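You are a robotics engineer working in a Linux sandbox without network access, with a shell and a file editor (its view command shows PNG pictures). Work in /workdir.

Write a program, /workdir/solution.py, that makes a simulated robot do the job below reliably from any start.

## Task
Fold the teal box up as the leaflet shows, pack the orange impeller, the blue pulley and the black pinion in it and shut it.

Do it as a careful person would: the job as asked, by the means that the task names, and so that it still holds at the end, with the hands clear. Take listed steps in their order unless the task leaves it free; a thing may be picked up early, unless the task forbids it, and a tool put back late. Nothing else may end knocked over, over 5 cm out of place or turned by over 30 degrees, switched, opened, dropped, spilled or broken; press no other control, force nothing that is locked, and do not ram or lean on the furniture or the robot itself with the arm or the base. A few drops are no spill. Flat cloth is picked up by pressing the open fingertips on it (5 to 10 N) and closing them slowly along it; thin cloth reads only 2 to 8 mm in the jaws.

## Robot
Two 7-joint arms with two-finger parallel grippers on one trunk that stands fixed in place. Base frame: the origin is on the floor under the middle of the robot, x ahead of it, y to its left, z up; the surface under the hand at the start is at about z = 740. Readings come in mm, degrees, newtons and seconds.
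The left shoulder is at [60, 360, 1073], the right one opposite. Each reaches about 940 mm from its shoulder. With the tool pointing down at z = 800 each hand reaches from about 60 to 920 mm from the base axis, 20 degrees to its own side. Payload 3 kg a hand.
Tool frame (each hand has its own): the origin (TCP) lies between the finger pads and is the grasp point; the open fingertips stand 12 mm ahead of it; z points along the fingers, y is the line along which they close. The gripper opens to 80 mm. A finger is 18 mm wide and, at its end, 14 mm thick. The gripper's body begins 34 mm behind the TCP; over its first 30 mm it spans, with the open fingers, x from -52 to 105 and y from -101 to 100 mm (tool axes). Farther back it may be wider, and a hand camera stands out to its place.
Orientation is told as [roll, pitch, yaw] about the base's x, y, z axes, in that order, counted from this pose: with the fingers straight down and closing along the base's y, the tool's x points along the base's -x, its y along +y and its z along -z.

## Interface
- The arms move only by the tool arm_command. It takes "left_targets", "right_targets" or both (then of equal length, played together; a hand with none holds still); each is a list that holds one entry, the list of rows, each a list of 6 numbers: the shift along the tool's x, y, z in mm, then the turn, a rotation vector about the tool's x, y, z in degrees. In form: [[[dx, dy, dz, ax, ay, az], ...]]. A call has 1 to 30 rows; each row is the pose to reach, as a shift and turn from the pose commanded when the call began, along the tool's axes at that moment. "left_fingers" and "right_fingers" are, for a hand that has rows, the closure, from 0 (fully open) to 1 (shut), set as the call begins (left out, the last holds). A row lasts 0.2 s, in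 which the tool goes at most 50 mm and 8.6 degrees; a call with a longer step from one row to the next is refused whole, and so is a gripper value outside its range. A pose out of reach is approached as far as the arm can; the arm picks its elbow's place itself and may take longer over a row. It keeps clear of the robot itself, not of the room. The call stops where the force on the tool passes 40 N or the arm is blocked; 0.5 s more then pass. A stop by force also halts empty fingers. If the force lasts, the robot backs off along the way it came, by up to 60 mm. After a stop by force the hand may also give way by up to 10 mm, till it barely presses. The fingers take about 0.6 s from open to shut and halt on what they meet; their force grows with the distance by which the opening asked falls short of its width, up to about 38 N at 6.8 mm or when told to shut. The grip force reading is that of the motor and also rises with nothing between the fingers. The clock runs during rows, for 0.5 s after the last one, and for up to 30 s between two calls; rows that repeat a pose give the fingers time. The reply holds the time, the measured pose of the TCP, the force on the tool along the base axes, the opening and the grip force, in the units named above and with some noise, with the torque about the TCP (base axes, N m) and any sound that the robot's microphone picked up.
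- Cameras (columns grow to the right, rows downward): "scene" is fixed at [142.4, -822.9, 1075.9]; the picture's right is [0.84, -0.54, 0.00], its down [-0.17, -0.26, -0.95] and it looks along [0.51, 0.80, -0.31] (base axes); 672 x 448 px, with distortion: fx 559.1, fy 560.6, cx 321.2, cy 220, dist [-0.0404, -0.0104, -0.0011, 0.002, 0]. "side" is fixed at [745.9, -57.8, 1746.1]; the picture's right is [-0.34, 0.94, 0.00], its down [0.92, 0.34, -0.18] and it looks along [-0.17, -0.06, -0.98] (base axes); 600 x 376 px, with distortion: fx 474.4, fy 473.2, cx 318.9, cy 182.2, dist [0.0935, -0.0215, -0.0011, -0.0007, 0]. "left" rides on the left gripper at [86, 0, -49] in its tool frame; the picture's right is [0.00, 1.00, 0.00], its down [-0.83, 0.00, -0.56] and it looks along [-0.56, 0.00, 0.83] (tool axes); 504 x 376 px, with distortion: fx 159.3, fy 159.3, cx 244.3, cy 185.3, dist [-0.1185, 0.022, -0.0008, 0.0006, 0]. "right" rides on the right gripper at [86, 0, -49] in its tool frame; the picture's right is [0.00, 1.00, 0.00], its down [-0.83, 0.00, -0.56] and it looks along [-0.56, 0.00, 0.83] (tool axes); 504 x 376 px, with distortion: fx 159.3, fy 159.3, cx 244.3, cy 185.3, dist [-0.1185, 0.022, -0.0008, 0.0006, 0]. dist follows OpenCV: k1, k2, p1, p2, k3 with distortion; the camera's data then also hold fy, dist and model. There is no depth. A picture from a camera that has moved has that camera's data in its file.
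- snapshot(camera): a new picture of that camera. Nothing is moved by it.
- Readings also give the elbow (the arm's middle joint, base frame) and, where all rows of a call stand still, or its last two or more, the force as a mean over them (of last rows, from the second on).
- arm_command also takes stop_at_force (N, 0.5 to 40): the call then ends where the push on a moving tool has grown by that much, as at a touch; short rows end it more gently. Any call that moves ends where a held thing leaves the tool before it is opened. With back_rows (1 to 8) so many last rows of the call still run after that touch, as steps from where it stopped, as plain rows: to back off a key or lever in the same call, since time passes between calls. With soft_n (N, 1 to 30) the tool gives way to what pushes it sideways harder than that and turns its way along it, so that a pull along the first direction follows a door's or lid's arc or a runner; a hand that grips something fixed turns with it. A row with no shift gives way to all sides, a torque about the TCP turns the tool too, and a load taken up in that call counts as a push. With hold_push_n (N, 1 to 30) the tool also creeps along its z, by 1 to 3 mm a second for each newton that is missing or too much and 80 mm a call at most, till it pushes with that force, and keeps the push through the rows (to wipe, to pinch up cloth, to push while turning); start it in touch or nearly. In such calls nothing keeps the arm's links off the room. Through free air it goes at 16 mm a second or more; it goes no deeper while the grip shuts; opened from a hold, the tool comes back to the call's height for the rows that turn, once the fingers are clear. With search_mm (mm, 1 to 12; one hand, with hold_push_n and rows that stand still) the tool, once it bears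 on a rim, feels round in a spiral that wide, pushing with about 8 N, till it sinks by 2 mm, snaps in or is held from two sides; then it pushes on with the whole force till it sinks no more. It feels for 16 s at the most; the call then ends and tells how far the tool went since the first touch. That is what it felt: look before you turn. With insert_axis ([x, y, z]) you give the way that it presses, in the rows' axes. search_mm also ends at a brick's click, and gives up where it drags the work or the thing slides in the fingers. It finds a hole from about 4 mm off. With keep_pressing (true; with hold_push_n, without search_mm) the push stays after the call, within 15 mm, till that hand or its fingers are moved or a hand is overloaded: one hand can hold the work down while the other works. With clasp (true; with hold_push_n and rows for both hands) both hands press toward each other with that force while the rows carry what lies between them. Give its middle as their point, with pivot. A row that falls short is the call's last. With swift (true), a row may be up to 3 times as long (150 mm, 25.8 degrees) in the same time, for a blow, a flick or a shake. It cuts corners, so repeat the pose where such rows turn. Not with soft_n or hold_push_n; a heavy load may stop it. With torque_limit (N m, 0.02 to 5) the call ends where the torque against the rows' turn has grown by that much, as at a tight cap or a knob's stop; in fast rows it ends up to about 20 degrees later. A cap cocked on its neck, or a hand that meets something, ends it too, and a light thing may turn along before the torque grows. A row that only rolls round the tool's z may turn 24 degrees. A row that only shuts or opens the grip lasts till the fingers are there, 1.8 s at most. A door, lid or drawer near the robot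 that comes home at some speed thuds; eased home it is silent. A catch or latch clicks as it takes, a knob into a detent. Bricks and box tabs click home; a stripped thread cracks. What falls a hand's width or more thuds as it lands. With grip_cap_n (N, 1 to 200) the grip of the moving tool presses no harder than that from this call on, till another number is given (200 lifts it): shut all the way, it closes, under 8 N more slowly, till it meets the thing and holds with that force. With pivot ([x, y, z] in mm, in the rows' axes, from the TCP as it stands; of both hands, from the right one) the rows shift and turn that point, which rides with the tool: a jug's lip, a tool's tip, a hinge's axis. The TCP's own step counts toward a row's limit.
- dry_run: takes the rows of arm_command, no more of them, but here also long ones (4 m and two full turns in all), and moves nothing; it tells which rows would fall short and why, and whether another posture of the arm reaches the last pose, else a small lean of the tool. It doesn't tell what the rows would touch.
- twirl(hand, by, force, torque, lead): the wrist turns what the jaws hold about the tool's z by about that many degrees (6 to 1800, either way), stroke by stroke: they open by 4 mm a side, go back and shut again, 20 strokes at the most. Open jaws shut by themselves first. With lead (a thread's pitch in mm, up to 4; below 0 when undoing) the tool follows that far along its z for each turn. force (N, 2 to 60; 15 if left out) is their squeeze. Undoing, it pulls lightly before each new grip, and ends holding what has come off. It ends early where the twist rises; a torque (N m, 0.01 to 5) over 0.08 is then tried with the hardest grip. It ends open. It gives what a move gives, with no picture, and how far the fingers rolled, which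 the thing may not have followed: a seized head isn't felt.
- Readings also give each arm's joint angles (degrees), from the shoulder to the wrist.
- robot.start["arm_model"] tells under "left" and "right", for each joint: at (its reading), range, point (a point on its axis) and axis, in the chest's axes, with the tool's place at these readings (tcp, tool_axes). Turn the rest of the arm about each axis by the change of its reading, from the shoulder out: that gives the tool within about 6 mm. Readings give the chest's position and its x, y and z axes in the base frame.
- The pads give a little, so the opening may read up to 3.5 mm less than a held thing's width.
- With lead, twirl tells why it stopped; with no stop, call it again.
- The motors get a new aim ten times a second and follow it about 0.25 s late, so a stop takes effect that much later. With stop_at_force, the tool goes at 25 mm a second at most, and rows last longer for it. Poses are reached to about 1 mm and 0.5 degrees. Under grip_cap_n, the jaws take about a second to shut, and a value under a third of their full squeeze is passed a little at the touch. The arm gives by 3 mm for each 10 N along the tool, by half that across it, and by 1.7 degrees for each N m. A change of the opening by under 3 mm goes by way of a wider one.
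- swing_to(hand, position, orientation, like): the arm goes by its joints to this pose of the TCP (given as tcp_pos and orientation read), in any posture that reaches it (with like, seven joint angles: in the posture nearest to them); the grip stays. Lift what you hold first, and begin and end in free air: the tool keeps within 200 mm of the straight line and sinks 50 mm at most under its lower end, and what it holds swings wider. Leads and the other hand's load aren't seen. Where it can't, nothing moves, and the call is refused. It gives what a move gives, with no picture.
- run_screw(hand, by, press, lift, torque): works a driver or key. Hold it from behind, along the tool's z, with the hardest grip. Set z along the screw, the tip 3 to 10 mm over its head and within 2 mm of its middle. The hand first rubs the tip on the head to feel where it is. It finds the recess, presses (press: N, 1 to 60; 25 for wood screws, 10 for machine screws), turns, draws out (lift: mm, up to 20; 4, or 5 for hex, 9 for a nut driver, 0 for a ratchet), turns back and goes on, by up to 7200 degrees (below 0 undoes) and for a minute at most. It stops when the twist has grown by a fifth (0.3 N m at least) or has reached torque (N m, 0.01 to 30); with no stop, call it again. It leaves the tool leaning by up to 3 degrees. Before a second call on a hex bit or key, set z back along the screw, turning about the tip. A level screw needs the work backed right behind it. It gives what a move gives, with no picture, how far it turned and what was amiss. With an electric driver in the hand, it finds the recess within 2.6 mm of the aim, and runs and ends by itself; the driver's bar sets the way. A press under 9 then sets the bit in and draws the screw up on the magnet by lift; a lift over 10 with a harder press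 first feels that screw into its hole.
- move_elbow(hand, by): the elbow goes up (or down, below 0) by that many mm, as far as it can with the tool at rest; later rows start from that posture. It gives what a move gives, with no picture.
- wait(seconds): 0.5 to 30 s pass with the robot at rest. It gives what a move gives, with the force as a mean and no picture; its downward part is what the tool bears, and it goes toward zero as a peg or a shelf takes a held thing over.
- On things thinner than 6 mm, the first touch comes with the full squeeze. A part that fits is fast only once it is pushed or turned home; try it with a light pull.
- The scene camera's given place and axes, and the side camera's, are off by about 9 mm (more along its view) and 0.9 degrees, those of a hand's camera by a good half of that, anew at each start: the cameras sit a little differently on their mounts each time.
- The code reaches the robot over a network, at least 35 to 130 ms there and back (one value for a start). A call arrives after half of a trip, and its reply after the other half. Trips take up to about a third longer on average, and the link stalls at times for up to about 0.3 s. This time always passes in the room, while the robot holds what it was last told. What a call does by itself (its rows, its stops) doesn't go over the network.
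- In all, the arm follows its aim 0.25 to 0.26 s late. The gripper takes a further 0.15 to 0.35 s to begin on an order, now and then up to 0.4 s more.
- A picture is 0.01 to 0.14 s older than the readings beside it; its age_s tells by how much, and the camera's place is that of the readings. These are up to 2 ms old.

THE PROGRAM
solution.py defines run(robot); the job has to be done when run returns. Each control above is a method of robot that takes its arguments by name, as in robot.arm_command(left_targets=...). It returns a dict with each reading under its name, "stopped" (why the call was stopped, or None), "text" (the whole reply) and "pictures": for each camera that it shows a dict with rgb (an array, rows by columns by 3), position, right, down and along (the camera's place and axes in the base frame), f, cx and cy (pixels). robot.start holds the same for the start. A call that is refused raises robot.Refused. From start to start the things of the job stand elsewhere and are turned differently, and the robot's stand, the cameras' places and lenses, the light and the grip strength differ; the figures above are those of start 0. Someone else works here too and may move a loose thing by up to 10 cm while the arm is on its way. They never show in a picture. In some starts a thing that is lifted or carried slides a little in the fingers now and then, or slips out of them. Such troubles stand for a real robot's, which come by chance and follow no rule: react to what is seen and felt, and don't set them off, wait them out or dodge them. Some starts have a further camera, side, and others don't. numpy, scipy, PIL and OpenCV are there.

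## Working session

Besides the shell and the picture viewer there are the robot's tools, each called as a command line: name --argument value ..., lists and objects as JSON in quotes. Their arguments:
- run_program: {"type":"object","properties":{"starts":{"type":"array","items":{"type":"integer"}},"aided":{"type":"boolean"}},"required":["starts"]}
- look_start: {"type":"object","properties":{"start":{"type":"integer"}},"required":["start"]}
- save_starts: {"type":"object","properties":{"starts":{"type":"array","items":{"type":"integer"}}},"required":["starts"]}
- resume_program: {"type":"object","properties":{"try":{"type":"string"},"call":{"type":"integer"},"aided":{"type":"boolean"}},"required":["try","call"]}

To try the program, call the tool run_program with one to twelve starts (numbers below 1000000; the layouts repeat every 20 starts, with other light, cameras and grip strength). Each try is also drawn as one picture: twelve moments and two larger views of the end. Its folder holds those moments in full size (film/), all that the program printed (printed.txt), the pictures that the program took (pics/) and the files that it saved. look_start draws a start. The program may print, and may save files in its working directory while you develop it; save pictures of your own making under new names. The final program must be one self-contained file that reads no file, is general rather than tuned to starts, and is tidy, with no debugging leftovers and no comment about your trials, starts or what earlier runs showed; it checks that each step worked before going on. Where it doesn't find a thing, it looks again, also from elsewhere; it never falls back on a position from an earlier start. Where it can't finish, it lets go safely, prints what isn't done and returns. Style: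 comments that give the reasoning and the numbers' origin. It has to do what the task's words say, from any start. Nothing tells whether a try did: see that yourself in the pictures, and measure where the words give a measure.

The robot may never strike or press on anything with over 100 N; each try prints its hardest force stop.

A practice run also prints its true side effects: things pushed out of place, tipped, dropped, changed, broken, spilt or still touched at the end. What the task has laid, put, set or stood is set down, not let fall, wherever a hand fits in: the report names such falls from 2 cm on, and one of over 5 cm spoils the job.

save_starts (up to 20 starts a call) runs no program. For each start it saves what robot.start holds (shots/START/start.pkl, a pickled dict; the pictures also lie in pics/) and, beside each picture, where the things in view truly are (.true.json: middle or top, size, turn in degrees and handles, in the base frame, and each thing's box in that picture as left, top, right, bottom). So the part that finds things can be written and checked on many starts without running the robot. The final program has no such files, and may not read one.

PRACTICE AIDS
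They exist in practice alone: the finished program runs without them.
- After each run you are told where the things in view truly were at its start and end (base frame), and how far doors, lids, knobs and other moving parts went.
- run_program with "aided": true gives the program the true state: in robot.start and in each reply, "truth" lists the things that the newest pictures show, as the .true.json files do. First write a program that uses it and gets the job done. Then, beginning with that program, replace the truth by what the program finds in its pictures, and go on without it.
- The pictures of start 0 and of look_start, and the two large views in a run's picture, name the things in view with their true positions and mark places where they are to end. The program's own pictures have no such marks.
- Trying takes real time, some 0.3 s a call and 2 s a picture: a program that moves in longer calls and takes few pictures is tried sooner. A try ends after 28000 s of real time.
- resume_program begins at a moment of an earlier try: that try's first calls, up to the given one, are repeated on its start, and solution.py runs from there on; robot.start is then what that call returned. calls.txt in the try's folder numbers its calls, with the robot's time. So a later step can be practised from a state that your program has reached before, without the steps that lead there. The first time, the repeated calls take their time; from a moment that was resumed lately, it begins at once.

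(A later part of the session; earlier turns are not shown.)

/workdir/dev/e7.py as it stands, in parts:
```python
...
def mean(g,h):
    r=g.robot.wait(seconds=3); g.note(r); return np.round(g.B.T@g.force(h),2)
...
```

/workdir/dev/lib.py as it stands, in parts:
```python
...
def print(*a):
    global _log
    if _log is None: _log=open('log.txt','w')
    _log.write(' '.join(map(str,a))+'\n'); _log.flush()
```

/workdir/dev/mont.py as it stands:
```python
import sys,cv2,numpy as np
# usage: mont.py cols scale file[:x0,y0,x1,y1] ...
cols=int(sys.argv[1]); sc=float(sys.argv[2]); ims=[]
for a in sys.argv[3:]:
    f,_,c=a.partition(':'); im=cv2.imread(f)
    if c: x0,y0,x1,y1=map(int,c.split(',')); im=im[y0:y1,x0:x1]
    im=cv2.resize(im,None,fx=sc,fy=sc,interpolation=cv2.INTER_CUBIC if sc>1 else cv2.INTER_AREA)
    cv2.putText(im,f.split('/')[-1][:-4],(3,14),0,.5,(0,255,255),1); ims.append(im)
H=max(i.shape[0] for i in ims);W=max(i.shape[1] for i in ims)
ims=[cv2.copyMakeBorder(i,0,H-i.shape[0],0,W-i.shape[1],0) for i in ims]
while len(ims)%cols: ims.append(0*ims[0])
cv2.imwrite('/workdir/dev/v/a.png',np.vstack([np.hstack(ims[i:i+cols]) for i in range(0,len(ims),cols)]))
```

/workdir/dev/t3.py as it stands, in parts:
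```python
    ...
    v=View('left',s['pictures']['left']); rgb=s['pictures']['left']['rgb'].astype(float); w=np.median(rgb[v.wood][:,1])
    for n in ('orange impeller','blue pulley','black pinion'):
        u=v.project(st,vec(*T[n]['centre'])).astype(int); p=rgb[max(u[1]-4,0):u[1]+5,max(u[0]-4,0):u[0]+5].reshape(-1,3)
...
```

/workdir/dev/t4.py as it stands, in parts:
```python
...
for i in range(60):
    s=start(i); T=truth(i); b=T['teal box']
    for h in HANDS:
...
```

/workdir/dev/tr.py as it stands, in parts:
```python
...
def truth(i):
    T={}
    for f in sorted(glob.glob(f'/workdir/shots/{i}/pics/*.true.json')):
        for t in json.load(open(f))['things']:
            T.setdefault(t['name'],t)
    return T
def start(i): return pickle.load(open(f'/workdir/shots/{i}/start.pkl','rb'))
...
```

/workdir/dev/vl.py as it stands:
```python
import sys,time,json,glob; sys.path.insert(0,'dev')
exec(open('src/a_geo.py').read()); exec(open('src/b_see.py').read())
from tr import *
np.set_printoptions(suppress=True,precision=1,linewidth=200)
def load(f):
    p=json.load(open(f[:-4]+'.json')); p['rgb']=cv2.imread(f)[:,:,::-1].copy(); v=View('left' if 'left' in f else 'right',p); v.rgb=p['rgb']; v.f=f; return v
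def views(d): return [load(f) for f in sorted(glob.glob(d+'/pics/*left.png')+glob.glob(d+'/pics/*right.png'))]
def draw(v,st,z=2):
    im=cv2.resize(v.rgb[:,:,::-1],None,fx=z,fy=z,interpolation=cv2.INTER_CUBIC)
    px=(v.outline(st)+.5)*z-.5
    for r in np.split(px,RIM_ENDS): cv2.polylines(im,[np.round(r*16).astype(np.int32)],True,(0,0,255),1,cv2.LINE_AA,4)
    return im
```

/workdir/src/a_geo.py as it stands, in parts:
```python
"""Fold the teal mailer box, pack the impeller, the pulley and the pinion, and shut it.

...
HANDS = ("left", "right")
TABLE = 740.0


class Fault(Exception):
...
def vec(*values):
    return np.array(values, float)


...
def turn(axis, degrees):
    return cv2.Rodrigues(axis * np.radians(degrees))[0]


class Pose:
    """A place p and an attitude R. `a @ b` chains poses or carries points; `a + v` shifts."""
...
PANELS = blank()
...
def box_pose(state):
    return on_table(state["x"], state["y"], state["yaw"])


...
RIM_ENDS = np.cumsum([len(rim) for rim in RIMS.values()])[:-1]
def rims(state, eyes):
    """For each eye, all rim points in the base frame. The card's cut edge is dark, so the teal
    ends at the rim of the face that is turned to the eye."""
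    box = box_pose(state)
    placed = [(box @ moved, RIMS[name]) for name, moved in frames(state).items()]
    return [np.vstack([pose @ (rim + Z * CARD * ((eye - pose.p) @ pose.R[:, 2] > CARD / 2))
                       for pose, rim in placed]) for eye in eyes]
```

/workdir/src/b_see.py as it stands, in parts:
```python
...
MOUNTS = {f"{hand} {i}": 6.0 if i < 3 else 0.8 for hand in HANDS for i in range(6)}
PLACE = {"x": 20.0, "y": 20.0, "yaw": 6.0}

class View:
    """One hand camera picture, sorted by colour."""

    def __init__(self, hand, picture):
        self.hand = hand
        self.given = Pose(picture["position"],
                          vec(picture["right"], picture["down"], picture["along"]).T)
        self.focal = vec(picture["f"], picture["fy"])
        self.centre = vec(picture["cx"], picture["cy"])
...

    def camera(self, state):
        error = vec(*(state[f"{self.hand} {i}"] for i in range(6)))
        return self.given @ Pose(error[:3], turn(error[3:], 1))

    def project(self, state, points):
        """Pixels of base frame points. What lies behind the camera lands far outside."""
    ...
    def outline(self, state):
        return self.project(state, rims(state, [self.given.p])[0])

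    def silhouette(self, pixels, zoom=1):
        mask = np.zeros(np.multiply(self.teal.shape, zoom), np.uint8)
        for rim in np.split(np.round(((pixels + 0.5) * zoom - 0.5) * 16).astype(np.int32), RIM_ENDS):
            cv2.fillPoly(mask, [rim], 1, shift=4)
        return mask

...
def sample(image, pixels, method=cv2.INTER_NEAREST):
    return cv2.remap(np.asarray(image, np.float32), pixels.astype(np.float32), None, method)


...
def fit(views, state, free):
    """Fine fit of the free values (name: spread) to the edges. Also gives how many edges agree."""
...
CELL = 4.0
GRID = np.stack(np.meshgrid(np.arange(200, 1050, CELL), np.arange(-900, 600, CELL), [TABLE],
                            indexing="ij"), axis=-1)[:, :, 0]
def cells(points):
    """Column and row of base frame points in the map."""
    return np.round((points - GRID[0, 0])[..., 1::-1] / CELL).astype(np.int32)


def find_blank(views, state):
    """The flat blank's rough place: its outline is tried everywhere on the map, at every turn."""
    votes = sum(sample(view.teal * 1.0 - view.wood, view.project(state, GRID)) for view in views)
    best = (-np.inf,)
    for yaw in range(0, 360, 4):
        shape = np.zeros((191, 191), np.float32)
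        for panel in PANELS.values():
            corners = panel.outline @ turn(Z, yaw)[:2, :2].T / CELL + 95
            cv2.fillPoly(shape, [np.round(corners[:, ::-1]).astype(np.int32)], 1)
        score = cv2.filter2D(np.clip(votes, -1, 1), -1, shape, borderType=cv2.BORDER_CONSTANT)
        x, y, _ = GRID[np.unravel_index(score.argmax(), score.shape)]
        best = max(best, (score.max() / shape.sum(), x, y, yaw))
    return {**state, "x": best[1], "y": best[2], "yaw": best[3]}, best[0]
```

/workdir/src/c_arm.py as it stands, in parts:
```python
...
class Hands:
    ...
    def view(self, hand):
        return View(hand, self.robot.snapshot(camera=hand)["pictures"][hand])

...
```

View /workdir/dev/v/a.png

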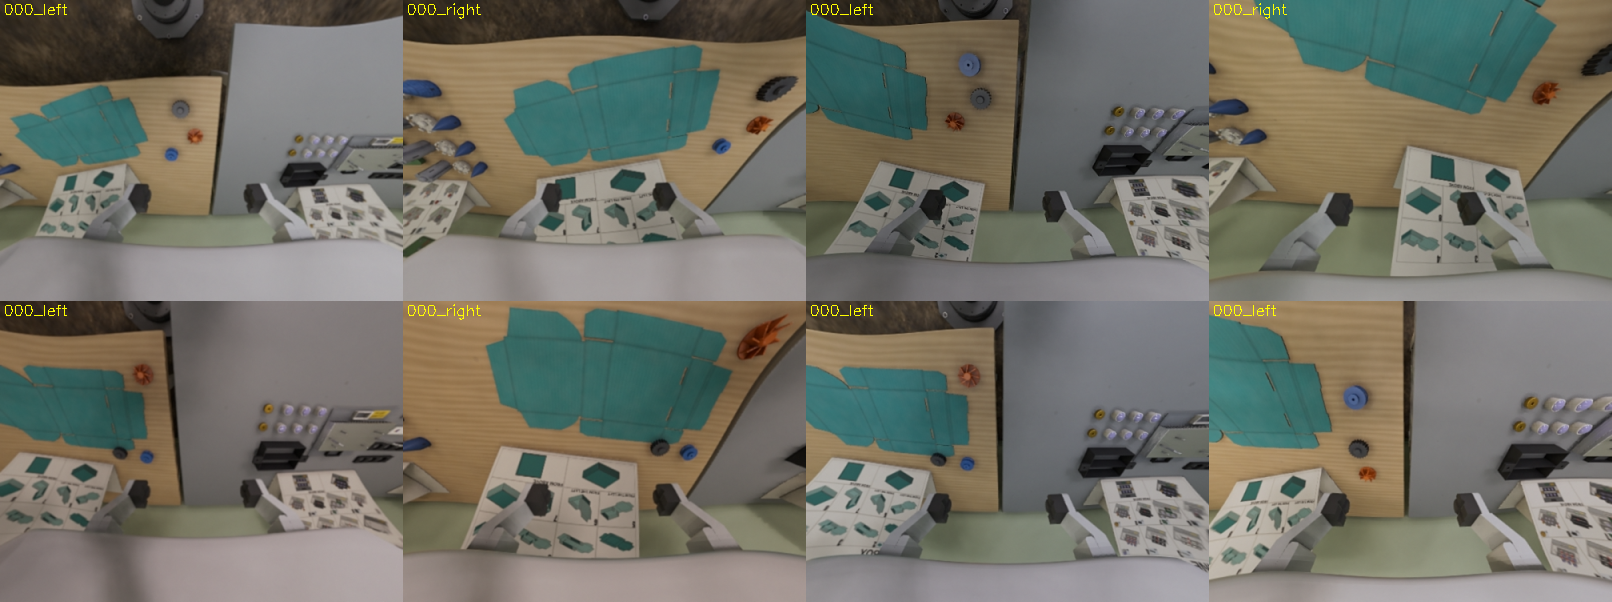

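```bash
cd /workdir; cat > dev/t5.py <<'E'
exec(open('dev/vl.py').read())
for i in (2,7,15):
    for v in views(f'runs/051_start{i}'):
        r,g,b=cv2.split(cv2.GaussianBlur(v.rgb.astype(np.float32),(0,0),.7)); ch=np.dstack([(r-g)/(r+g+6),(b-g)/(b+g+6),g/100])*100
        print(i,v.hand[0],np.median(ch[v.teal],0).round(),np.median(ch[v.wood],0).round(),np.median(ch[350:,220:290].reshape(-1,3),0).round(),end=' | ')
    print()
E
python dev/t5.py | tr '|' '\n' | sed 's/\. */ /g' | paste - - | head -30
```

```text
2 l [-29 -2 128 ] [  8 -14 146 ] [  2 0 199 ] 	 2 r [-32 0 137 ] [  5 -13 158 ] [ -1 1 195 ] 
 2 l [-30 -2 110 ] [  8 -14 122 ] [  2 -3 128 ] 	 2 r [-32 0 132 ] [  4 -12 152 ] [ -0 -5 180 ] 
 2 l [-30 -2 112 ] [  8 -15 129 ] [  2 -3 136 ] 	 2 r [-32 0 144 ] [  4 -12 168 ] [ -0 -5 195 ] 
 2 l [-30 -2 119 ] [  8 -15 140 ] [  2 -2 166 ] 	 2 r [-32 0 141 ] [  4 -12 177 ] [ -1 2 214 ] 
 2 l [-30 -2 112 ] [  8 -15 134 ] [  2 -2 161 ] 	 2 r [-33 0 125 ] [  4 -12 163 ] [ -1 2 196 ] 
 2 l [-30 -1 126 ] [  8 -14 136 ] [  2 -0 190 ] 	 2 l [-29 -1 122 ] [  8 -14 128 ] [  2 -1 171 ] 
 2 l [-30 -1 117 ] [  8 -14 135 ] [  2 -0 186 ] 	 2 l [-29 -1 117 ] [  8 -14 129 ] [  2 -0 183 ] 
 2 l [-30 -1 131 ] [  8 -14 149 ] [  2 -0 203 ] 	 2 l [-30 -2 122 ] [  8 -14 137 ] [  2 -0 195 ] 
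 	7 l [-33 2 100 ] [  7 -11 121 ] [ -0 3 182 ] 
 7 r [-32 2 90 ] [  8 -13 115 ] [  1 1 130 ] 	 7 l [-33 2 98 ] [  7 -12 123 ] [ -0 3 146 ] 
 7 r [-32 2 90 ] [  8 -11 108 ] [  4 -7 130 ] 	 7 l [-33 2 94 ] [  7 -11 122 ] [  0 2 137 ] 
 7 r [-32 2 103 ] [  8 -12 119 ] [  3 -6 143 ] 	 7 l [-33 2 102 ] [  7 -11 133 ] [  0 2 170 ] 
 7 r [-32 2 95 ] [  8 -13 122 ] [  1 2 170 ] 	 7 l [-33 2 90 ] [  7 -11 117 ] [  1 2 148 ] 
 7 r [-32 2 94 ] [  8 -12 123 ] [  1 2 170 ] 	 7 l [-33 2 96 ] [  7 -11 110 ] [  0 3 161 ] 
 7 l [-32 2 102 ] [  7 -11 100 ] [  0 3 156 ] 	 7 l [-33 2 96 ] [  7 -11 124 ] [  0 2 177 ] 
 7 l [-32 2 103 ] [  7 -11 129 ] [  0 2 187 ] 	 
15 l [-29 -2 90 ] [ 11 -16 101 ] [  4 -0 150 ] 	 15 r [-29 -3 99 ] [ 11 -17 112 ] [  4 -1 153 ] 
 15 l [-28 -2 102 ] [ 11 -16 110 ] [  3 -3 130 ] 	 15 r [-28 -3 100 ] [  8 -12 108 ] [  6 -10 112 ] 
 15 l [-29 -2 93 ] [ 11 -16 105 ] [  4 -2 131 ] 	 15 r [-29 -3 96 ] [ 10 -12 106 ] [  5 -9 109 ] 
 15 l [-28 -2 101 ] [ 11 -16 113 ] [  5 -2 145 ] 	 15 r [-29 -3 92 ] [ 11 -18 111 ] [  4 -1 156 ] 
 15 l [-28 -2 101 ] [ 11 -17 112 ] [  4 -1 161 ] 	 15 r [-29 -3 89 ] [ 11 -17 112 ] [  4 -1 155 ] 
 15 l [-28 -2 109 ] [ 11 -16 114 ] [  4 -1 137 ] 	 15 l [-28 -2 107 ] [ 11 -16 96 ] [  4 -1 129 ] 
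 15 l [-28 -2 97 ] [ 11 -16 110 ] [-0 -5 82 ] 	 15 l [-29 -2 91 ] [ 11 -17 108 ] [  2 -2 115 ] 
 	
```

```bash
cd /workdir; python - <<'E'
s=open('src/b_see.py').read()
a=s.index('class View:'); b=s.index('    def camera(self')
s=s[:a]+'''def chroma(rgb):
    """Red and blue against green. Unlike brightness, these ratios hold in shade."""
    r, g, b = cv2.split(rgb)
    return (r - g) / (r + g + 6), (b - g) / (b + g + 6)


def colour_gains(picture):
    """The gains that undo a camera's cast: they give the flat blank its usual red and blue."""
    rgb = picture["rgb"].astype(np.float32)
    red, blue = chroma(rgb)
    card = rgb[(red < -0.2) & (blue < 0.11) & (rgb[..., 1] > 30)]
    if len(card) < 1000:
        return vec(1, 1, 1)
    return vec(0.52, 1, 1) / np.median(card / card[:, 1:2], axis=0)


class View:
    """One hand camera picture, sorted by colour."""

    def __init__(self, hand, picture, gains):
        self.hand = hand
        self.given = Pose(picture["position"],
                          vec(picture["right"], picture["down"], picture["along"]).T)
        self.focal = vec(picture["f"], picture["fy"])
        self.centre = vec(picture["cx"], picture["cy"])
        self.distortion = picture["dist"]
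        rgb = cv2.GaussianBlur((picture["rgb"] * gains).astype(np.float32), (0, 0), 0.7)
        rgb[265:] = 0  # the gripper's own body
        self.contrast = rgb[..., 1] - rgb[..., 0]
        # (red, blue) is about (-0.31, 0) on the card, (0.08, -0.14) on the table, (0.32, -0.35) on
        # the impeller, (-0.2, 0.22) on the pulley and (0, 0) on the pinion and the robot; the
        # limits lie between these.
        red, blue = chroma(rgb)
        self.teal = (red < -0.15) & (blue < 0.11)
        self.wood = (blue < -0.085) & (red > 0.02) & (red < 0.16)
        self.colour = {"impeller": red >= 0.16, "pulley": blue >= 0.1,
                       "pinion": (abs(red) < 0.08) & (abs(blue - 0.015) < 0.085) & (rgb[..., 1] > 0)}

'''+s[b:]
a=s.index('def find_blank')
s=s[:a]+'''def count(views, state, mask, height=0.0):
    """For each cell, in how many views mask(view) holds that high over the table."""
    return sum(sample(mask(view), view.project(state, GRID + height * Z)) for view in views)


def overlap(area, shape):
    """For each cell, the share of a shape, centred there, that lies in the area."""
    return cv2.filter2D(np.float32(area), -1, np.float32(shape) / np.sum(shape),
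                        borderType=cv2.BORDER_CONSTANT)


def ring(inner, outer):
    radius = np.hypot(*np.mgrid[-15:16, -15:16]) * CELL
    return (radius >= inner) & (radius <= outer)


def distance_to(point):
    return np.linalg.norm((GRID - point)[..., :2], axis=-1)


def best_cell(score):
    return np.unravel_index(score.argmax(), score.shape)


def find_blank(views, state):
    """The flat blank's rough place: its outline is tried everywhere on the map, at every turn."""
    votes = np.clip(count(views, state, lambda view: view.teal * 1.0 - view.wood), -1, 1)
    best = (-np.inf,)
    for yaw in range(0, 360, 4):
        shape = np.zeros((191, 191), np.uint8)
        for panel in PANELS.values():
            corners = panel.outline @ turn(Z, yaw)[:2, :2].T / CELL + 95
            cv2.fillPoly(shape, [np.round(corners[:, ::-1]).astype(np.int32)], 1)
        score = overlap(votes, shape)
        best = max(best, (score.max(), *GRID[best_cell(score)][:2], yaw))
    return {**state, "x": best[1], "y": best[2], "yaw": best[3]} if best[0] > 0.55 else None


def find_part(views, state, name, near):
    """Where a part stands, or None: a disc of its colour at half its height, with ground round it.

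    Other things have these colours too, but are larger, or farther from where the part belongs.
    """
    ground = count(views, state, lambda view: view.wood | view.teal, 13) > 0
    coloured = {part: (count(views, state, lambda view: view.colour[part], 13) > 0) & ~ground
                for part in PARTS}
    others = np.any([coloured[part] for part in PARTS if part not in (name, "pinion")], axis=0)
    score = overlap(coloured[name], ring(0, 17)) * overlap(ground | others, ring(36, 46))
    cell = best_cell(score - distance_to(near) / 1000)
    if score[cell] < 0.6:
        return None
    place = GRID[cell]
    for _ in range(3):
        place = GRID[coloured[name] & (distance_to(place) < 34)].mean(axis=0)
    return place


class Table:
    """The map: which cells are table, and which of them bear something that isn't of the job."""

    def __init__(self, views, state, parts):
        bare = np.uint8(count(views, state, lambda view: view.wood) > 0)
        for rim in np.split(cells(rims(state, [Z])[0]), RIM_ENDS):
            cv2.fillPoly(bare, [rim], 1)
        for place in parts:
            bare |= distance_to(place) < 34
        # The floor is brown in patches: thin bridges are cut, and only the blank's island is kept.
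        bare = cv2.morphologyEx(bare, cv2.MORPH_CLOSE, np.ones((3, 3)))
        bare = cv2.morphologyEx(bare, cv2.MORPH_OPEN, np.ones((5, 5)))
        islands = cv2.connectedComponents(bare)[1]
        self.bare = islands == islands[tuple(cells(box_pose(state).p)[::-1])]
        top = cv2.fillConvexPoly(0 * bare, cv2.convexHull(cv2.findNonZero(np.uint8(self.bare))), 1)
        self.taken = cv2.morphologyEx(top & ~self.bare, cv2.MORPH_OPEN, np.ones((5, 5))) > 0
'''
open('src/b_see.py','w').write(s)
s=open('src/a_geo.py').read()
s=s.replace('TABLE = 740.0\n','TABLE = 740.0\nPARTS = {"impeller": 52.0, "pinion": 52.0, "pulley": 46.0}  # diameters; none is over 27 high\n')
open('src/a_geo.py','w').write(s)
s=open('dev/vl.py').read()
s=s.replace("v=View('left' if 'left' in f else 'right',p);","h='left' if 'left' in f else 'right'; v=View(h,p,colour_gains({'rgb':cv2.imread(f[:f.rindex('/')]+f'/000_{h}.png')[:,:,::-1]}));")
open('dev/vl.py','w').write(s)
E
cat > dev/t6.py <<'E'
exec(open('dev/vl.py').read())
N={'impeller':'orange impeller','pinion':'black pinion','pulley':'blue pulley'}; ims=[]
for i in list(range(60))+[-2,-7,-15]:
    V=views(f'shots/{i}') if i>=0 else [views(f'runs/051_start{-i}')[k] for k in (0,1,2,3,6,7)]; T=truth(abs(i)); b=T['teal box']
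    st=dict.fromkeys([*PANELS,*MOUNTS],0.); st=find_blank(V,st); st,n=fit(V,st,{**PLACE,**MOUNTS})
    P={k:find_part(V,st,k,box_pose(st)@vec(0,-150,0)) for k in PARTS}
    e=[None if P[k] is None else round(float(np.linalg.norm((P[k]-T[N[k]]['centre'])[:2]))) for k in P]
    print(i,e,end='; ')
    if i<20:
        t=Table(V,st,[p for p in P.values() if p is not None]); im=np.dstack([t.bare*120,t.bare*160,t.bare*200+t.taken*255]).astype(np.uint8)
        for r in np.split(cells(rims(st,[Z])[0]),RIM_ENDS): cv2.polylines(im,[r],True,(120,120,0))
        for k in N.values(): cv2.circle(im,tuple(map(int,cells(vec(*T[k]['centre'])))),6,(255,0,0),1)
        cv2.putText(im,str(i),(5,20),0,.6,(255,255,255)); ims.append(im)
ims.append(0*im); cv2.imwrite('dev/v/a.png',np.vstack([np.hstack(ims[k:k+4]) for k in range(0,24,4)]))
print([ (k,v) for k,v in truth(15).items() if 'leaf' in k])
E
python dev/t6.py
```

```text
0 [3, 2, 3]; 1 [3, 2, 1]; 2 [2, 1, 2]; 3 [4, 4, 5]; 4 [4, 4, 5]; 5 [9, 4, 5]; 6 [3, 1, 3]; 7 [5, 4, 1]; 8 [6, 6, 7]; 9 [6, 5, 6]; 10 [4, 5, 4]; 11 [9, 8, 9]; 12 [7, 4, 4]; 13 [10, 7, 8]; 14 [1, 1, 3]; 15 [8, 9, 8]; 16 [1, 2, 1]; 17 [2, 2, 1]; 18 [4, 3, 2]; 19 [4, 2, 4]; 20 [6, 1, 5]; 21 [7, 4, 4]; 22 [11, 7, 9]; 23 [1, 1, 2]; 24 [5, 4, 5]; 25 [2, 0, 1]; 26 [5, 3, 3]; 27 [3, 3, 3]; 28 [6, 1, 2]; 29 [8, 5, 7]; 30 [2, 3, 4]; 31 [6, 3, 6]; 32 [7, 8, 7]; 33 [2, 6, 5]; 34 [4, 3, 3]; 35 [2, 4, 3]; 36 [3, 2, 2]; 37 [None, 1, 2]; 38 [8, 9, 8]; 39 [5, 582, 4]; 40 [3, 5, 4]; 41 [4, 1, 4]; 42 [7, 6, 8]; 43 [8, 1, 2]; 44 [8, 9, 8]; 45 [9, 5, 6]; 46 [5, 2, 1]; 47 [9, 7, 7]; 48 [4, 4, 4]; 49 [5, 5, 5]; 50 [2, 3, 3]; 51 [7, 3, 5]; 52 [6, 6, 7]; 53 [6, 2, 3]; 54 [3, 2, 3]; 55 [5, 4, 6]; 56 [3, 3, 3]; 57 [10, 8, 7]; 58 [None, 5, 4]; 59 [8, 7, 7]; -2 [0, 1, 2]; -7 [2, 1, 1]; -15 [1, 0,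 1]; [('box leaflet', {'name': 'box leaflet', 'centre': [809.0, -328.0, 873.0], 'size': [420.0, 193.0, 265.0], 'yaw': -99.0, 'tilt': 0, 'foot_top_z': [740.0, 1005.0], 'box': [-86, 189, 159, 325]})]
```

View /workdir/dev/v/a.png

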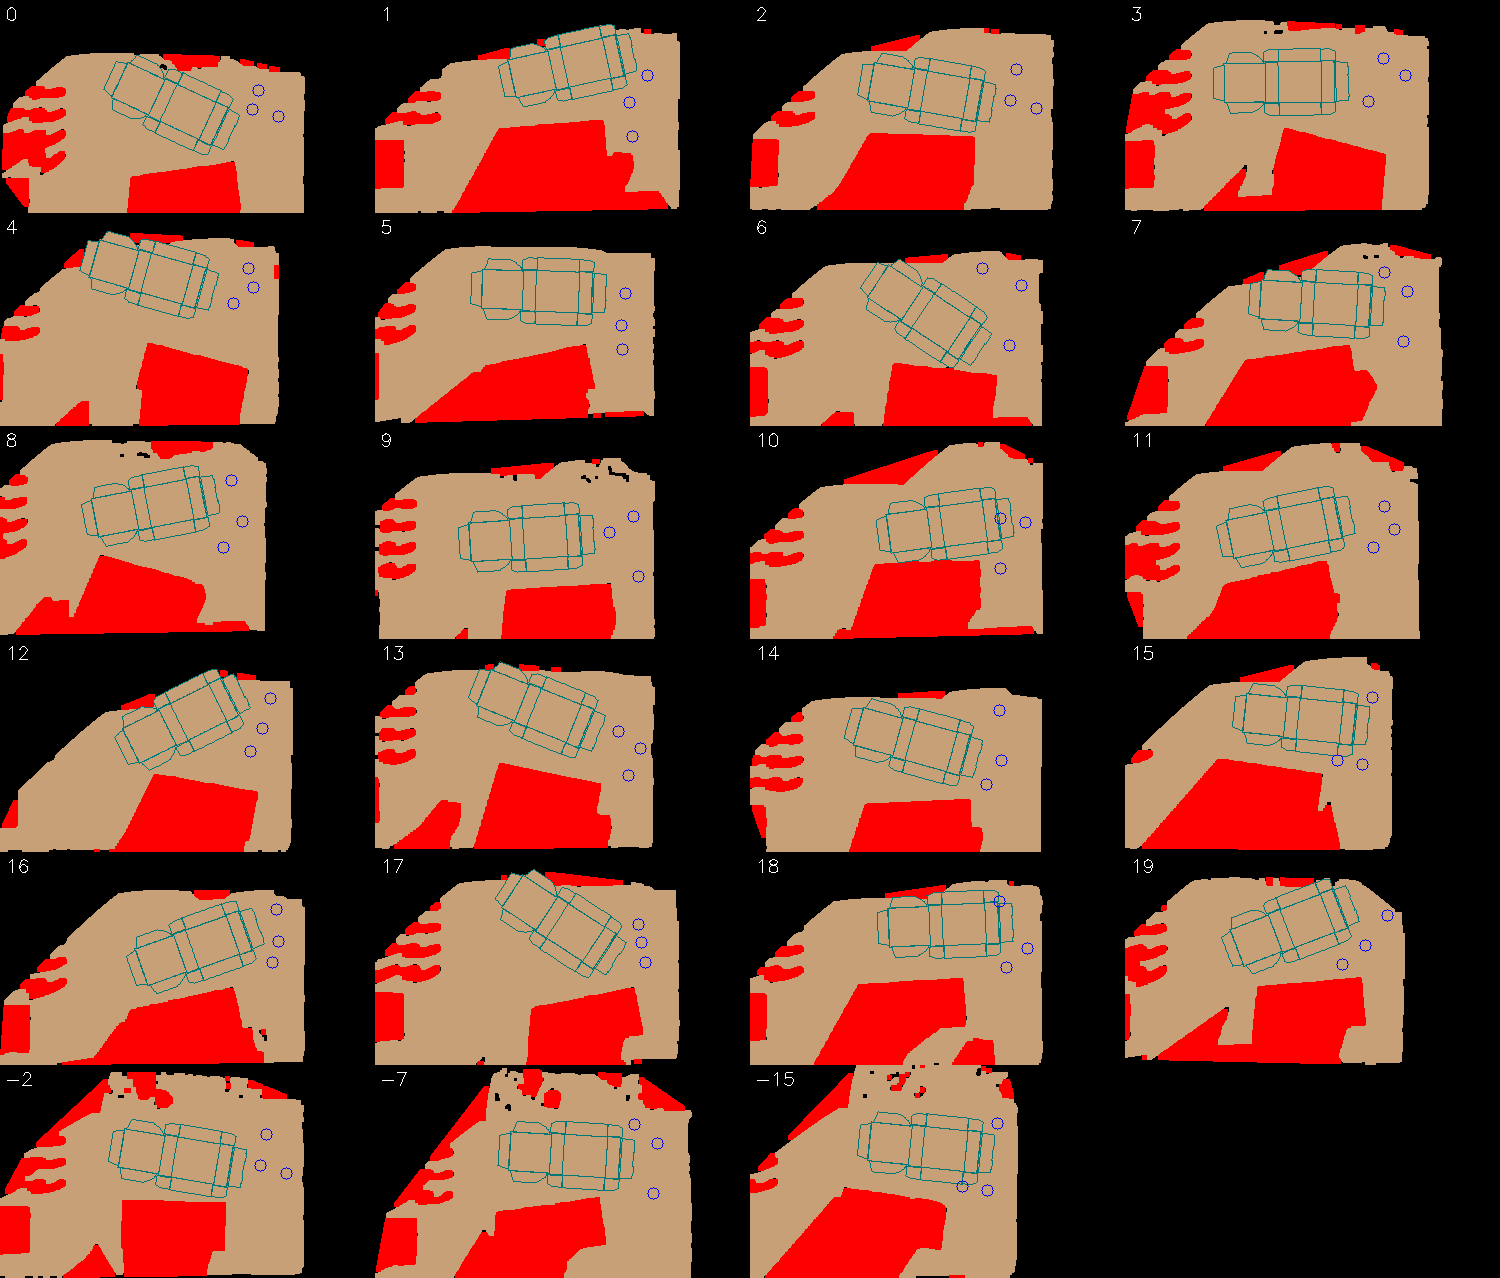

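```bash
cd /workdir; cat > dev/t7.py <<'E'
exec(open('dev/vl.py').read())
N={'impeller':'orange impeller','pinion':'black pinion','pulley':'blue pulley'}; ims=[]
for i,k in ((37,'impeller'),(58,'impeller'),(39,'pinion'),(4,'pulley'),(11,'pinion'),(19,'impeller')):
    col=[]
    for v in views(f'shots/{i}')[:1]:
        u=v.project(dict.fromkeys(MOUNTS,0.),vec(*truth(i)[N[k]]['centre'])).astype(int); cut=lambda a:cv2.resize(cv2.getRectSubPix(a,(70,70),tuple(map(float,u))),None,fx=3,fy=3,interpolation=0)
        m=np.dstack([v.colour['pulley']*255+v.colour['pinion']*128+v.teal*120,v.wood*60+v.teal*120+v.colour['pinion']*128,v.colour['impeller']*255+v.wood*90+v.colour['pinion']*128]).astype(np.uint8)
        col+=[cut(v.rgb[:,:,::-1].copy()),cut(m)]
        r,b=chroma(v.rgb.astype(np.float32)); print(i,k,np.percentile(r[u[1]-8:u[1]+9,u[0]-8:u[0]+9],[10,50,90])*100,np.percentile(b[u[1]-8:u[1]+9,u[0]-8:u[0]+9],[10,50,90])*100,np.percentile(r[v.wood],[50,99])*100)
    ims.append(np.vstack(col))
cv2.imwrite('dev/v/a.png',np.hstack(ims))
E
python dev/t7.py
```

```text
37 impeller [26.8 33.3 49. ] [-50.3 -29.  -21.4] [1.  8.2]Traceback (most recent call last):
  File "/workdir/dev/t7.py", line 9, in <module>
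    r,b=chroma(v.rgb.astype(np.float32)); print(i,k,np.percentile(r[u[1]-8:u[1]+9,u[0]-8:u[0]+9],[10,50,90])*100,np.percentile(b[u[1]-8:u[1]+9,u[0]-8:u[0]+9],[10,50,90])*100,np.percentile(r[v.wood],[50,99])*100)
                                                    ~~~~~~~~~~~~~^^^^^^^^^^^^^^^^^^^^^^^^^^^^^^^^^^^^^^^^^^^
    return _quantile_unchecked(
        a, q, axis, out, overwrite_input, method, keepdims, weights)
    return _ureduce(a,
                    func=_quantile_ureduce_func,
    ...<5 lines>...
                    overwrite_input=overwrite_input,
                    method=method)
    r = func(a, **kwargs)
    result = _quantile(arr,
                       quantiles=q,
    ...<2 lines>...
                       out=out,
                       weights=wgt)
    slices_having_nans = np.isnan(arr[-1, ...])
                                  ~~~^^^^^^^^^
IndexError: index -1 is out of bounds for axis 0 with size 0
```

View /workdir/dev/v/a.png

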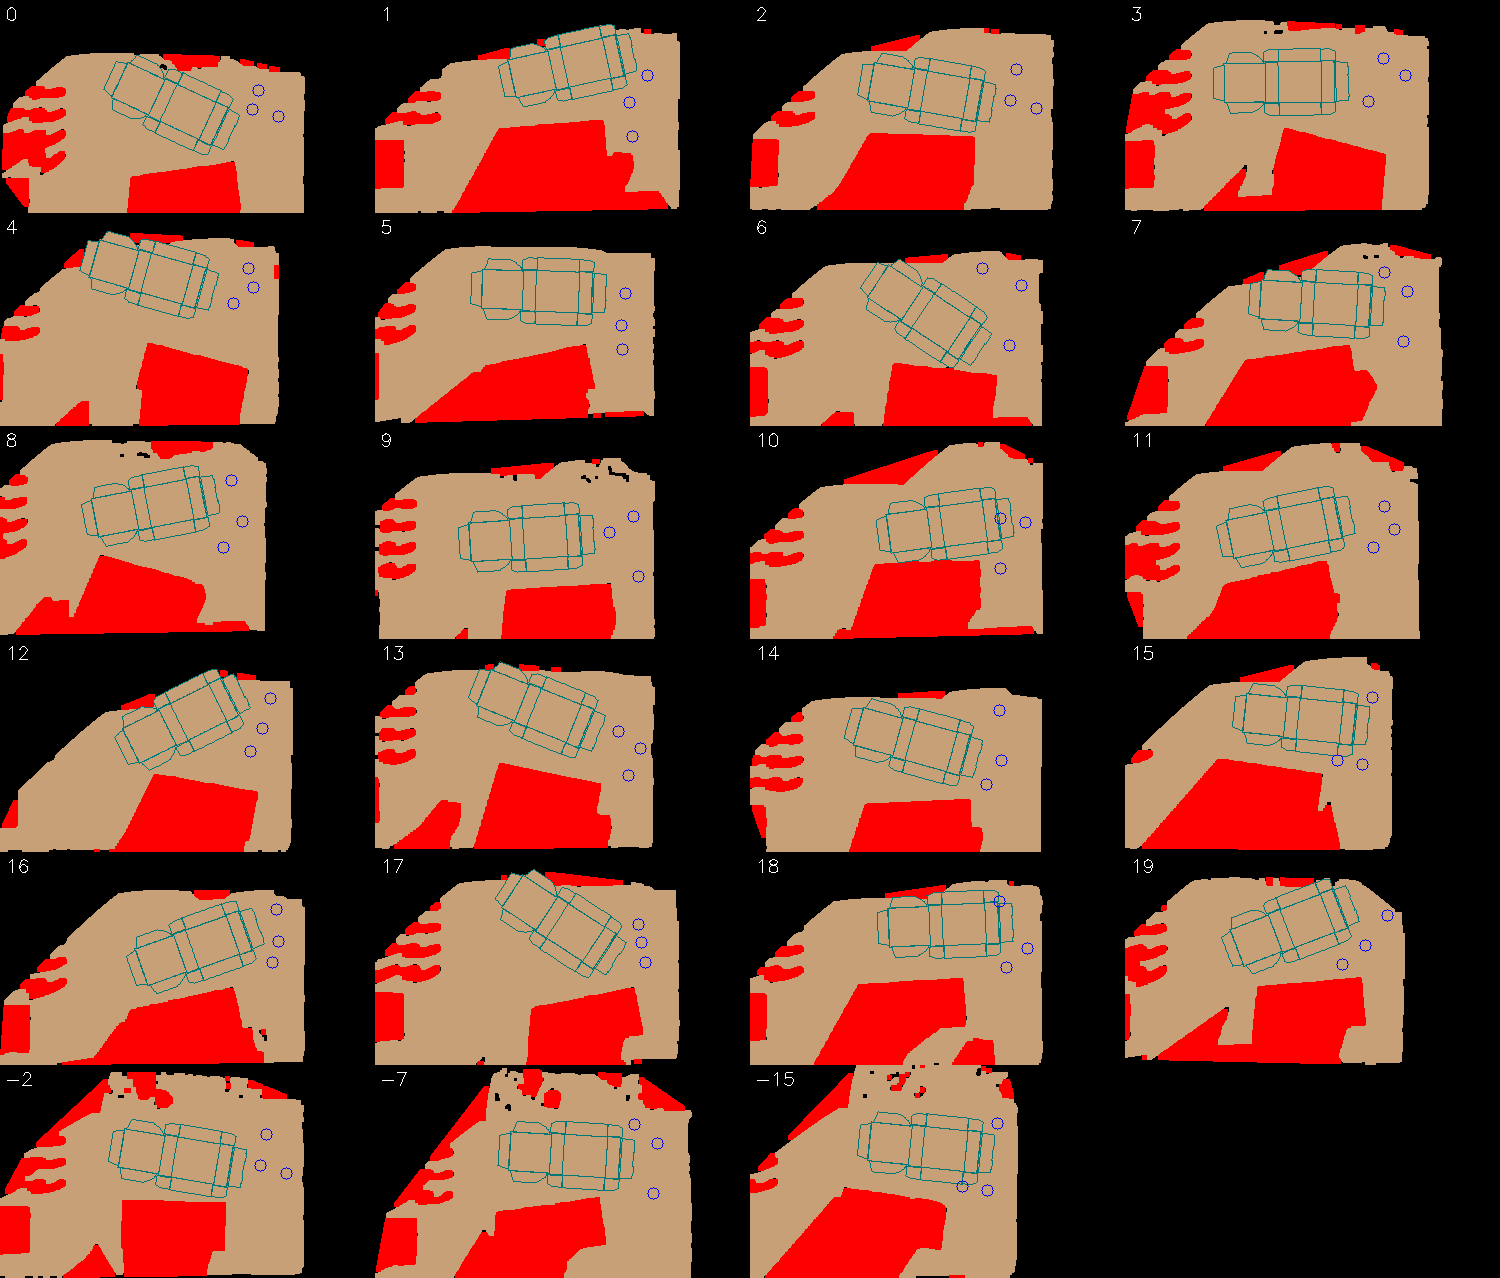

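```bash
cd /workdir; python dev/mont.py 6 0.55 shots/{37,58,39}/pics/000_{left,right}.png; cat > dev/t7.py <<'E'
exec(open('dev/vl.py').read())
N={'impeller':'orange impeller','pinion':'black pinion','pulley':'blue pulley'}; ims=[]
for i,k in ((37,'impeller'),(58,'impeller'),(39,'pinion')):
    V=views(f'shots/{i}'); st=dict.fromkeys([*PANELS,*MOUNTS],0.); st=find_blank(V,st); st,n=fit(V,st,{**PLACE,**MOUNTS}); d=distance_to(vec(*truth(i)[N[k]]['centre']))
    for v in V:
        c=count([v],st,lambda v:v.colour[k],13); g=count([v],st,lambda v:v.wood|v.teal,13)
        print(i,v.hand,v.project(st,vec(*truth(i)[N[k]]['centre'])),'col',c[d<17].mean().round(2),'ground',g[d<17].mean().round(2),'ring',g[(d>36)&(d<46)].mean().round(2),vec(*[st[k] for k in MOUNTS]))
E
python dev/t7.py
```

```text
37 left [146.4  77.2] col 1.0 ground 0.0 ring 0.0 [-3.   0.8 -0.9 -0.2  0.3  0.2  2.1  1.3 -6.1  0.3 -0.1 -0.1]
37 right [553.1 -28.5] col 0.0 ground 0.0 ring 0.24 [-3.   0.8 -0.9 -0.2  0.3  0.2  2.1  1.3 -6.1  0.3 -0.1 -0.1]
58 left [91.8  4.3] col 0.67 ground 0.0 ring 0.53 [  2.4  -2.7   5.2   0.1  -0.3  -0.2  -4.    1.2 -12.7   0.1   0.4   0.2]
58 right [ 754.7 -461.8] col 0.0 ground 0.0 ring 0.0 [  2.4  -2.7   5.2   0.1  -0.3  -0.2  -4.    1.2 -12.7   0.1   0.4   0.2]
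39 left [222.9 -19.8] col 0.0 ground 0.0 ring 0.34 [ 0.   0.6 -0.3 -0.2  0.  -0.1 -0.2  0.8 -2.3 -0.4  0.3  0.3]
39 right [495.2 106.6] col 0.79 ground 0.0 ring 0.53 [ 0.   0.6 -0.3 -0.2  0.  -0.1 -0.2  0.8 -2.3 -0.4  0.3  0.3]
```

View /workdir/dev/v/a.png

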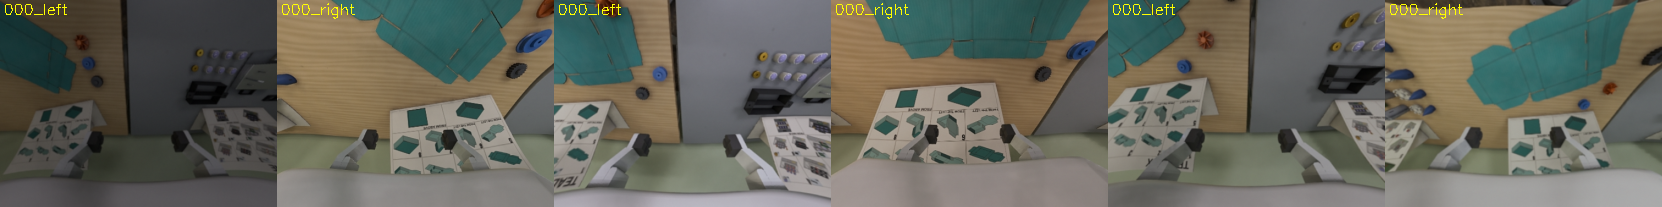

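```bash
cd /workdir; cat > dev/t4.py <<'E'
exec(open('dev/vl.py').read())
R=[]
for i in range(60):
    s=start(i); T=truth(i); b=T['teal box']
    for h in HANDS:
        st=dict.fromkeys([*PANELS,*MOUNTS],0.); st.update(x=b['centre'][0],y=b['centre'][1],yaw=b['yaw'])
        p=s['pictures'][h]; G=colour_gains(p); v=View(h,p,G); rgb=cv2.GaussianBlur((p['rgb']*G).astype(np.float32),(0,0),.7); ch=np.dstack([*chroma(rgb),rgb[...,1]/100])*100
        m=v.silhouette(v.outline(st)); top=np.arange(376)[:,None]<200
        inn=(cv2.erode(m,np.ones((15,15)))>0)&top; ring=(cv2.dilate(m,np.ones((31,31)))>0)&(cv2.dilate(m,np.ones((19,19)))==0)&top
        if inn.sum()<100: print('few',i,h); continue
        R.append([i,h=='left',*np.median(ch[inn],0),*np.median(ch[ring],0),v.teal[inn].mean()*100,v.wood[ring].mean()*100,G[0]*100,G[2]*100])
R=np.array(R); print(np.percentile(R,[0,5,50,95,100],axis=0)); print(R[np.argsort(R[:,9])[:8]]); print(R[R[:,0]==37])
E
python dev/t4.py
```

```text
[[  0.    0.  -31.2  -0.1  49.7   3.5 -16.1  56.6  93.5   0.7  92.7  90.9]
 [  3.    0.  -30.9  -0.1  90.1   6.2 -15.1 101.5  97.3  80.8  95.5  95.9]
 [ 29.5   0.5 -30.7   0.  110.7   9.1 -13.9 125.6  99.3  95.9 101.1 100.9]
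 [ 56.    1.  -30.4   0.2 140.   11.  -12.4 153.7  99.7 100.  107.5 105.9]
 [ 59.    1.  -29.8   0.3 167.2  17.2 -11.1 164.5 100.  100.  119.9 107.9]]
[[ 37.    1.  -29.8   0.1  49.7  17.2 -16.1  57.3  99.    0.7 119.6 100. ]
 [ 20.    0.  -30.9   0.  167.2   3.5 -11.1  56.6 100.   61.4  92.7 100.6]
 [ 50.    1.  -30.6  -0.1 123.4   7.4 -13.  132.9  94.3  71.4  97.8 100.9]
 [ 22.    0.  -30.7   0.  127.2   6.  -12.1 145.6  99.4  72.8 100.2 103.3]
 [ 19.    0.  -30.7   0.1 107.8  10.  -13.6 109.1  99.5  76.3 107.9  91.7]
 [ 10.    0.  -30.5  -0.1  98.6  10.2 -13.7 124.4  97.8  79.2 106.1 100. ]
 [ 51.    0.  -30.8   0.1 124.4   7.6 -12.5 146.9  99.4  80.9 100.7  99.2]
 [ 50.    0.  -30.8  -0.  123.    7.3 -12.7 149.1  97.3  83.8 102.3  99.2]]
[[ 37.    1.  -29.8   0.1  49.7  17.2 -16.1  57.3  99.    0.7 119.6 100. ]
 [ 37.    0.  -30.8   0.2  94.1   9.9 -13.9 113.6  99.   97.9 104.  102.1]]
```

```bash
cd /workdir; python - <<'E'
s=open('src/b_see.py').read()
a=s.index('def colour_gains'); b=s.index('class View:')
s=s[:a]+'''def colour_gains(picture):
    """The gains that undo a camera's cast: they give the table's wood its usual red and blue."""
    rgb = cv2.blur(picture["rgb"][:200].astype(np.float32), (5, 5))
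    red, blue = chroma(rgb)
    wood = rgb[(blue < -0.05) & (red > -0.03) & (red < 0.22)]
    if len(wood) < 1000:
        return vec(1, 1, 1)
    return vec(1.18, 1, 0.75) / np.median(wood / wood[:, 1:2], axis=0)


'''+s[b:]
s=s.replace('''        self.colour = {''','''        # The floor has the same hue as the table, but is half as bright.
        self.table = self.wood & (rgb[..., 1] > 0.65 * np.percentile(rgb[..., 1] * self.wood, 95))
        self.colour = {''').replace("lambda view: view.wood) > 0)","lambda view: view.table) > 0)")
open('src/b_see.py','w').write(s)
s=open('dev/t6.py').read().replace("if i<20:","if i<0 or i in (9,10,17,19,0):").replace("ims.append(0*im);","").replace("range(0,24,4)","range(0,8,4)").replace("print([ (k,v)","#")
open('dev/t6.py','w').write(s)
E
python dev/t4.py | head -8; python dev/t6.py | tr ';' '\n' | grep -E 'None|[0-9][0-9][],]|-'
```

```text
[[  0.    0.  -37.2  -3.5  49.7   6.4 -16.1  56.6  93.6  71.9  93.3  87.9]
 [  3.    0.  -33.   -2.1  90.1   7.6 -15.6 101.5  97.5  84.8  95.4  92.4]
 [ 29.5   0.5 -31.5  -0.5 110.7   8.1 -14.4 125.6  99.4  96.4  99.8 100. ]
 [ 56.    1.  -29.5   1.  140.    8.4 -13.4 153.7  99.8 100.  103.9 106. ]
 [ 59.    1.  -27.4   1.6 167.2   8.6 -13.2 164.5 100.  100.  117.5 109.3]]
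[[ 50.    1.  -30.1  -1.3 123.4   7.9 -14.2 132.9  94.3  71.9  99.   98.3]
 [ 22.    0.  -29.6  -1.2 127.2   7.2 -13.2 145.6  99.3  74.1 102.6 100.8]
 [ 19.    0.  -32.5   0.3 107.8   7.9 -13.4 109.1  99.5  75.9 103.5  92.1]  File "/workdir/dev/t6.py", line 14
    cv2.imwrite('dev/v/a.png',np.vstack([np.hstack(ims[k:k+4]) for k in range(0,8,4)]))
                                                                                       ^
IndentationError: unindent does not match any outer indentation level
```

View /workdir/dev/v/a.png

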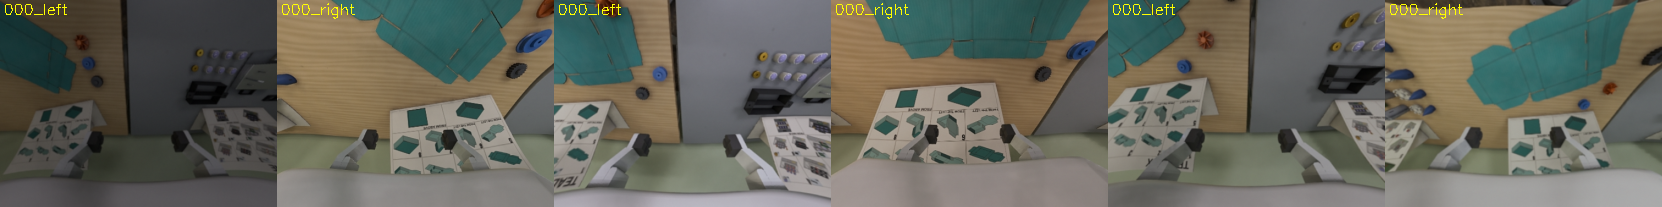

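```bash
cd /workdir; sed -i 's/^ cv2.imwrite/cv2.imwrite/' dev/t6.py; python dev/t6.py | tr ';' '\n' | grep -E 'None|[0-9][0-9][],]|-'
```

```text
 13 [10, 7, 8]
 22 [10, 7, 9]
 39 [5, 582, 4]
 57 [10, 8, 7]
 58 [None, 5, 4]
 -2 [0, 1, 2]
 -7 [3, 0, 0]
 -15 [1, 0, 1]
```

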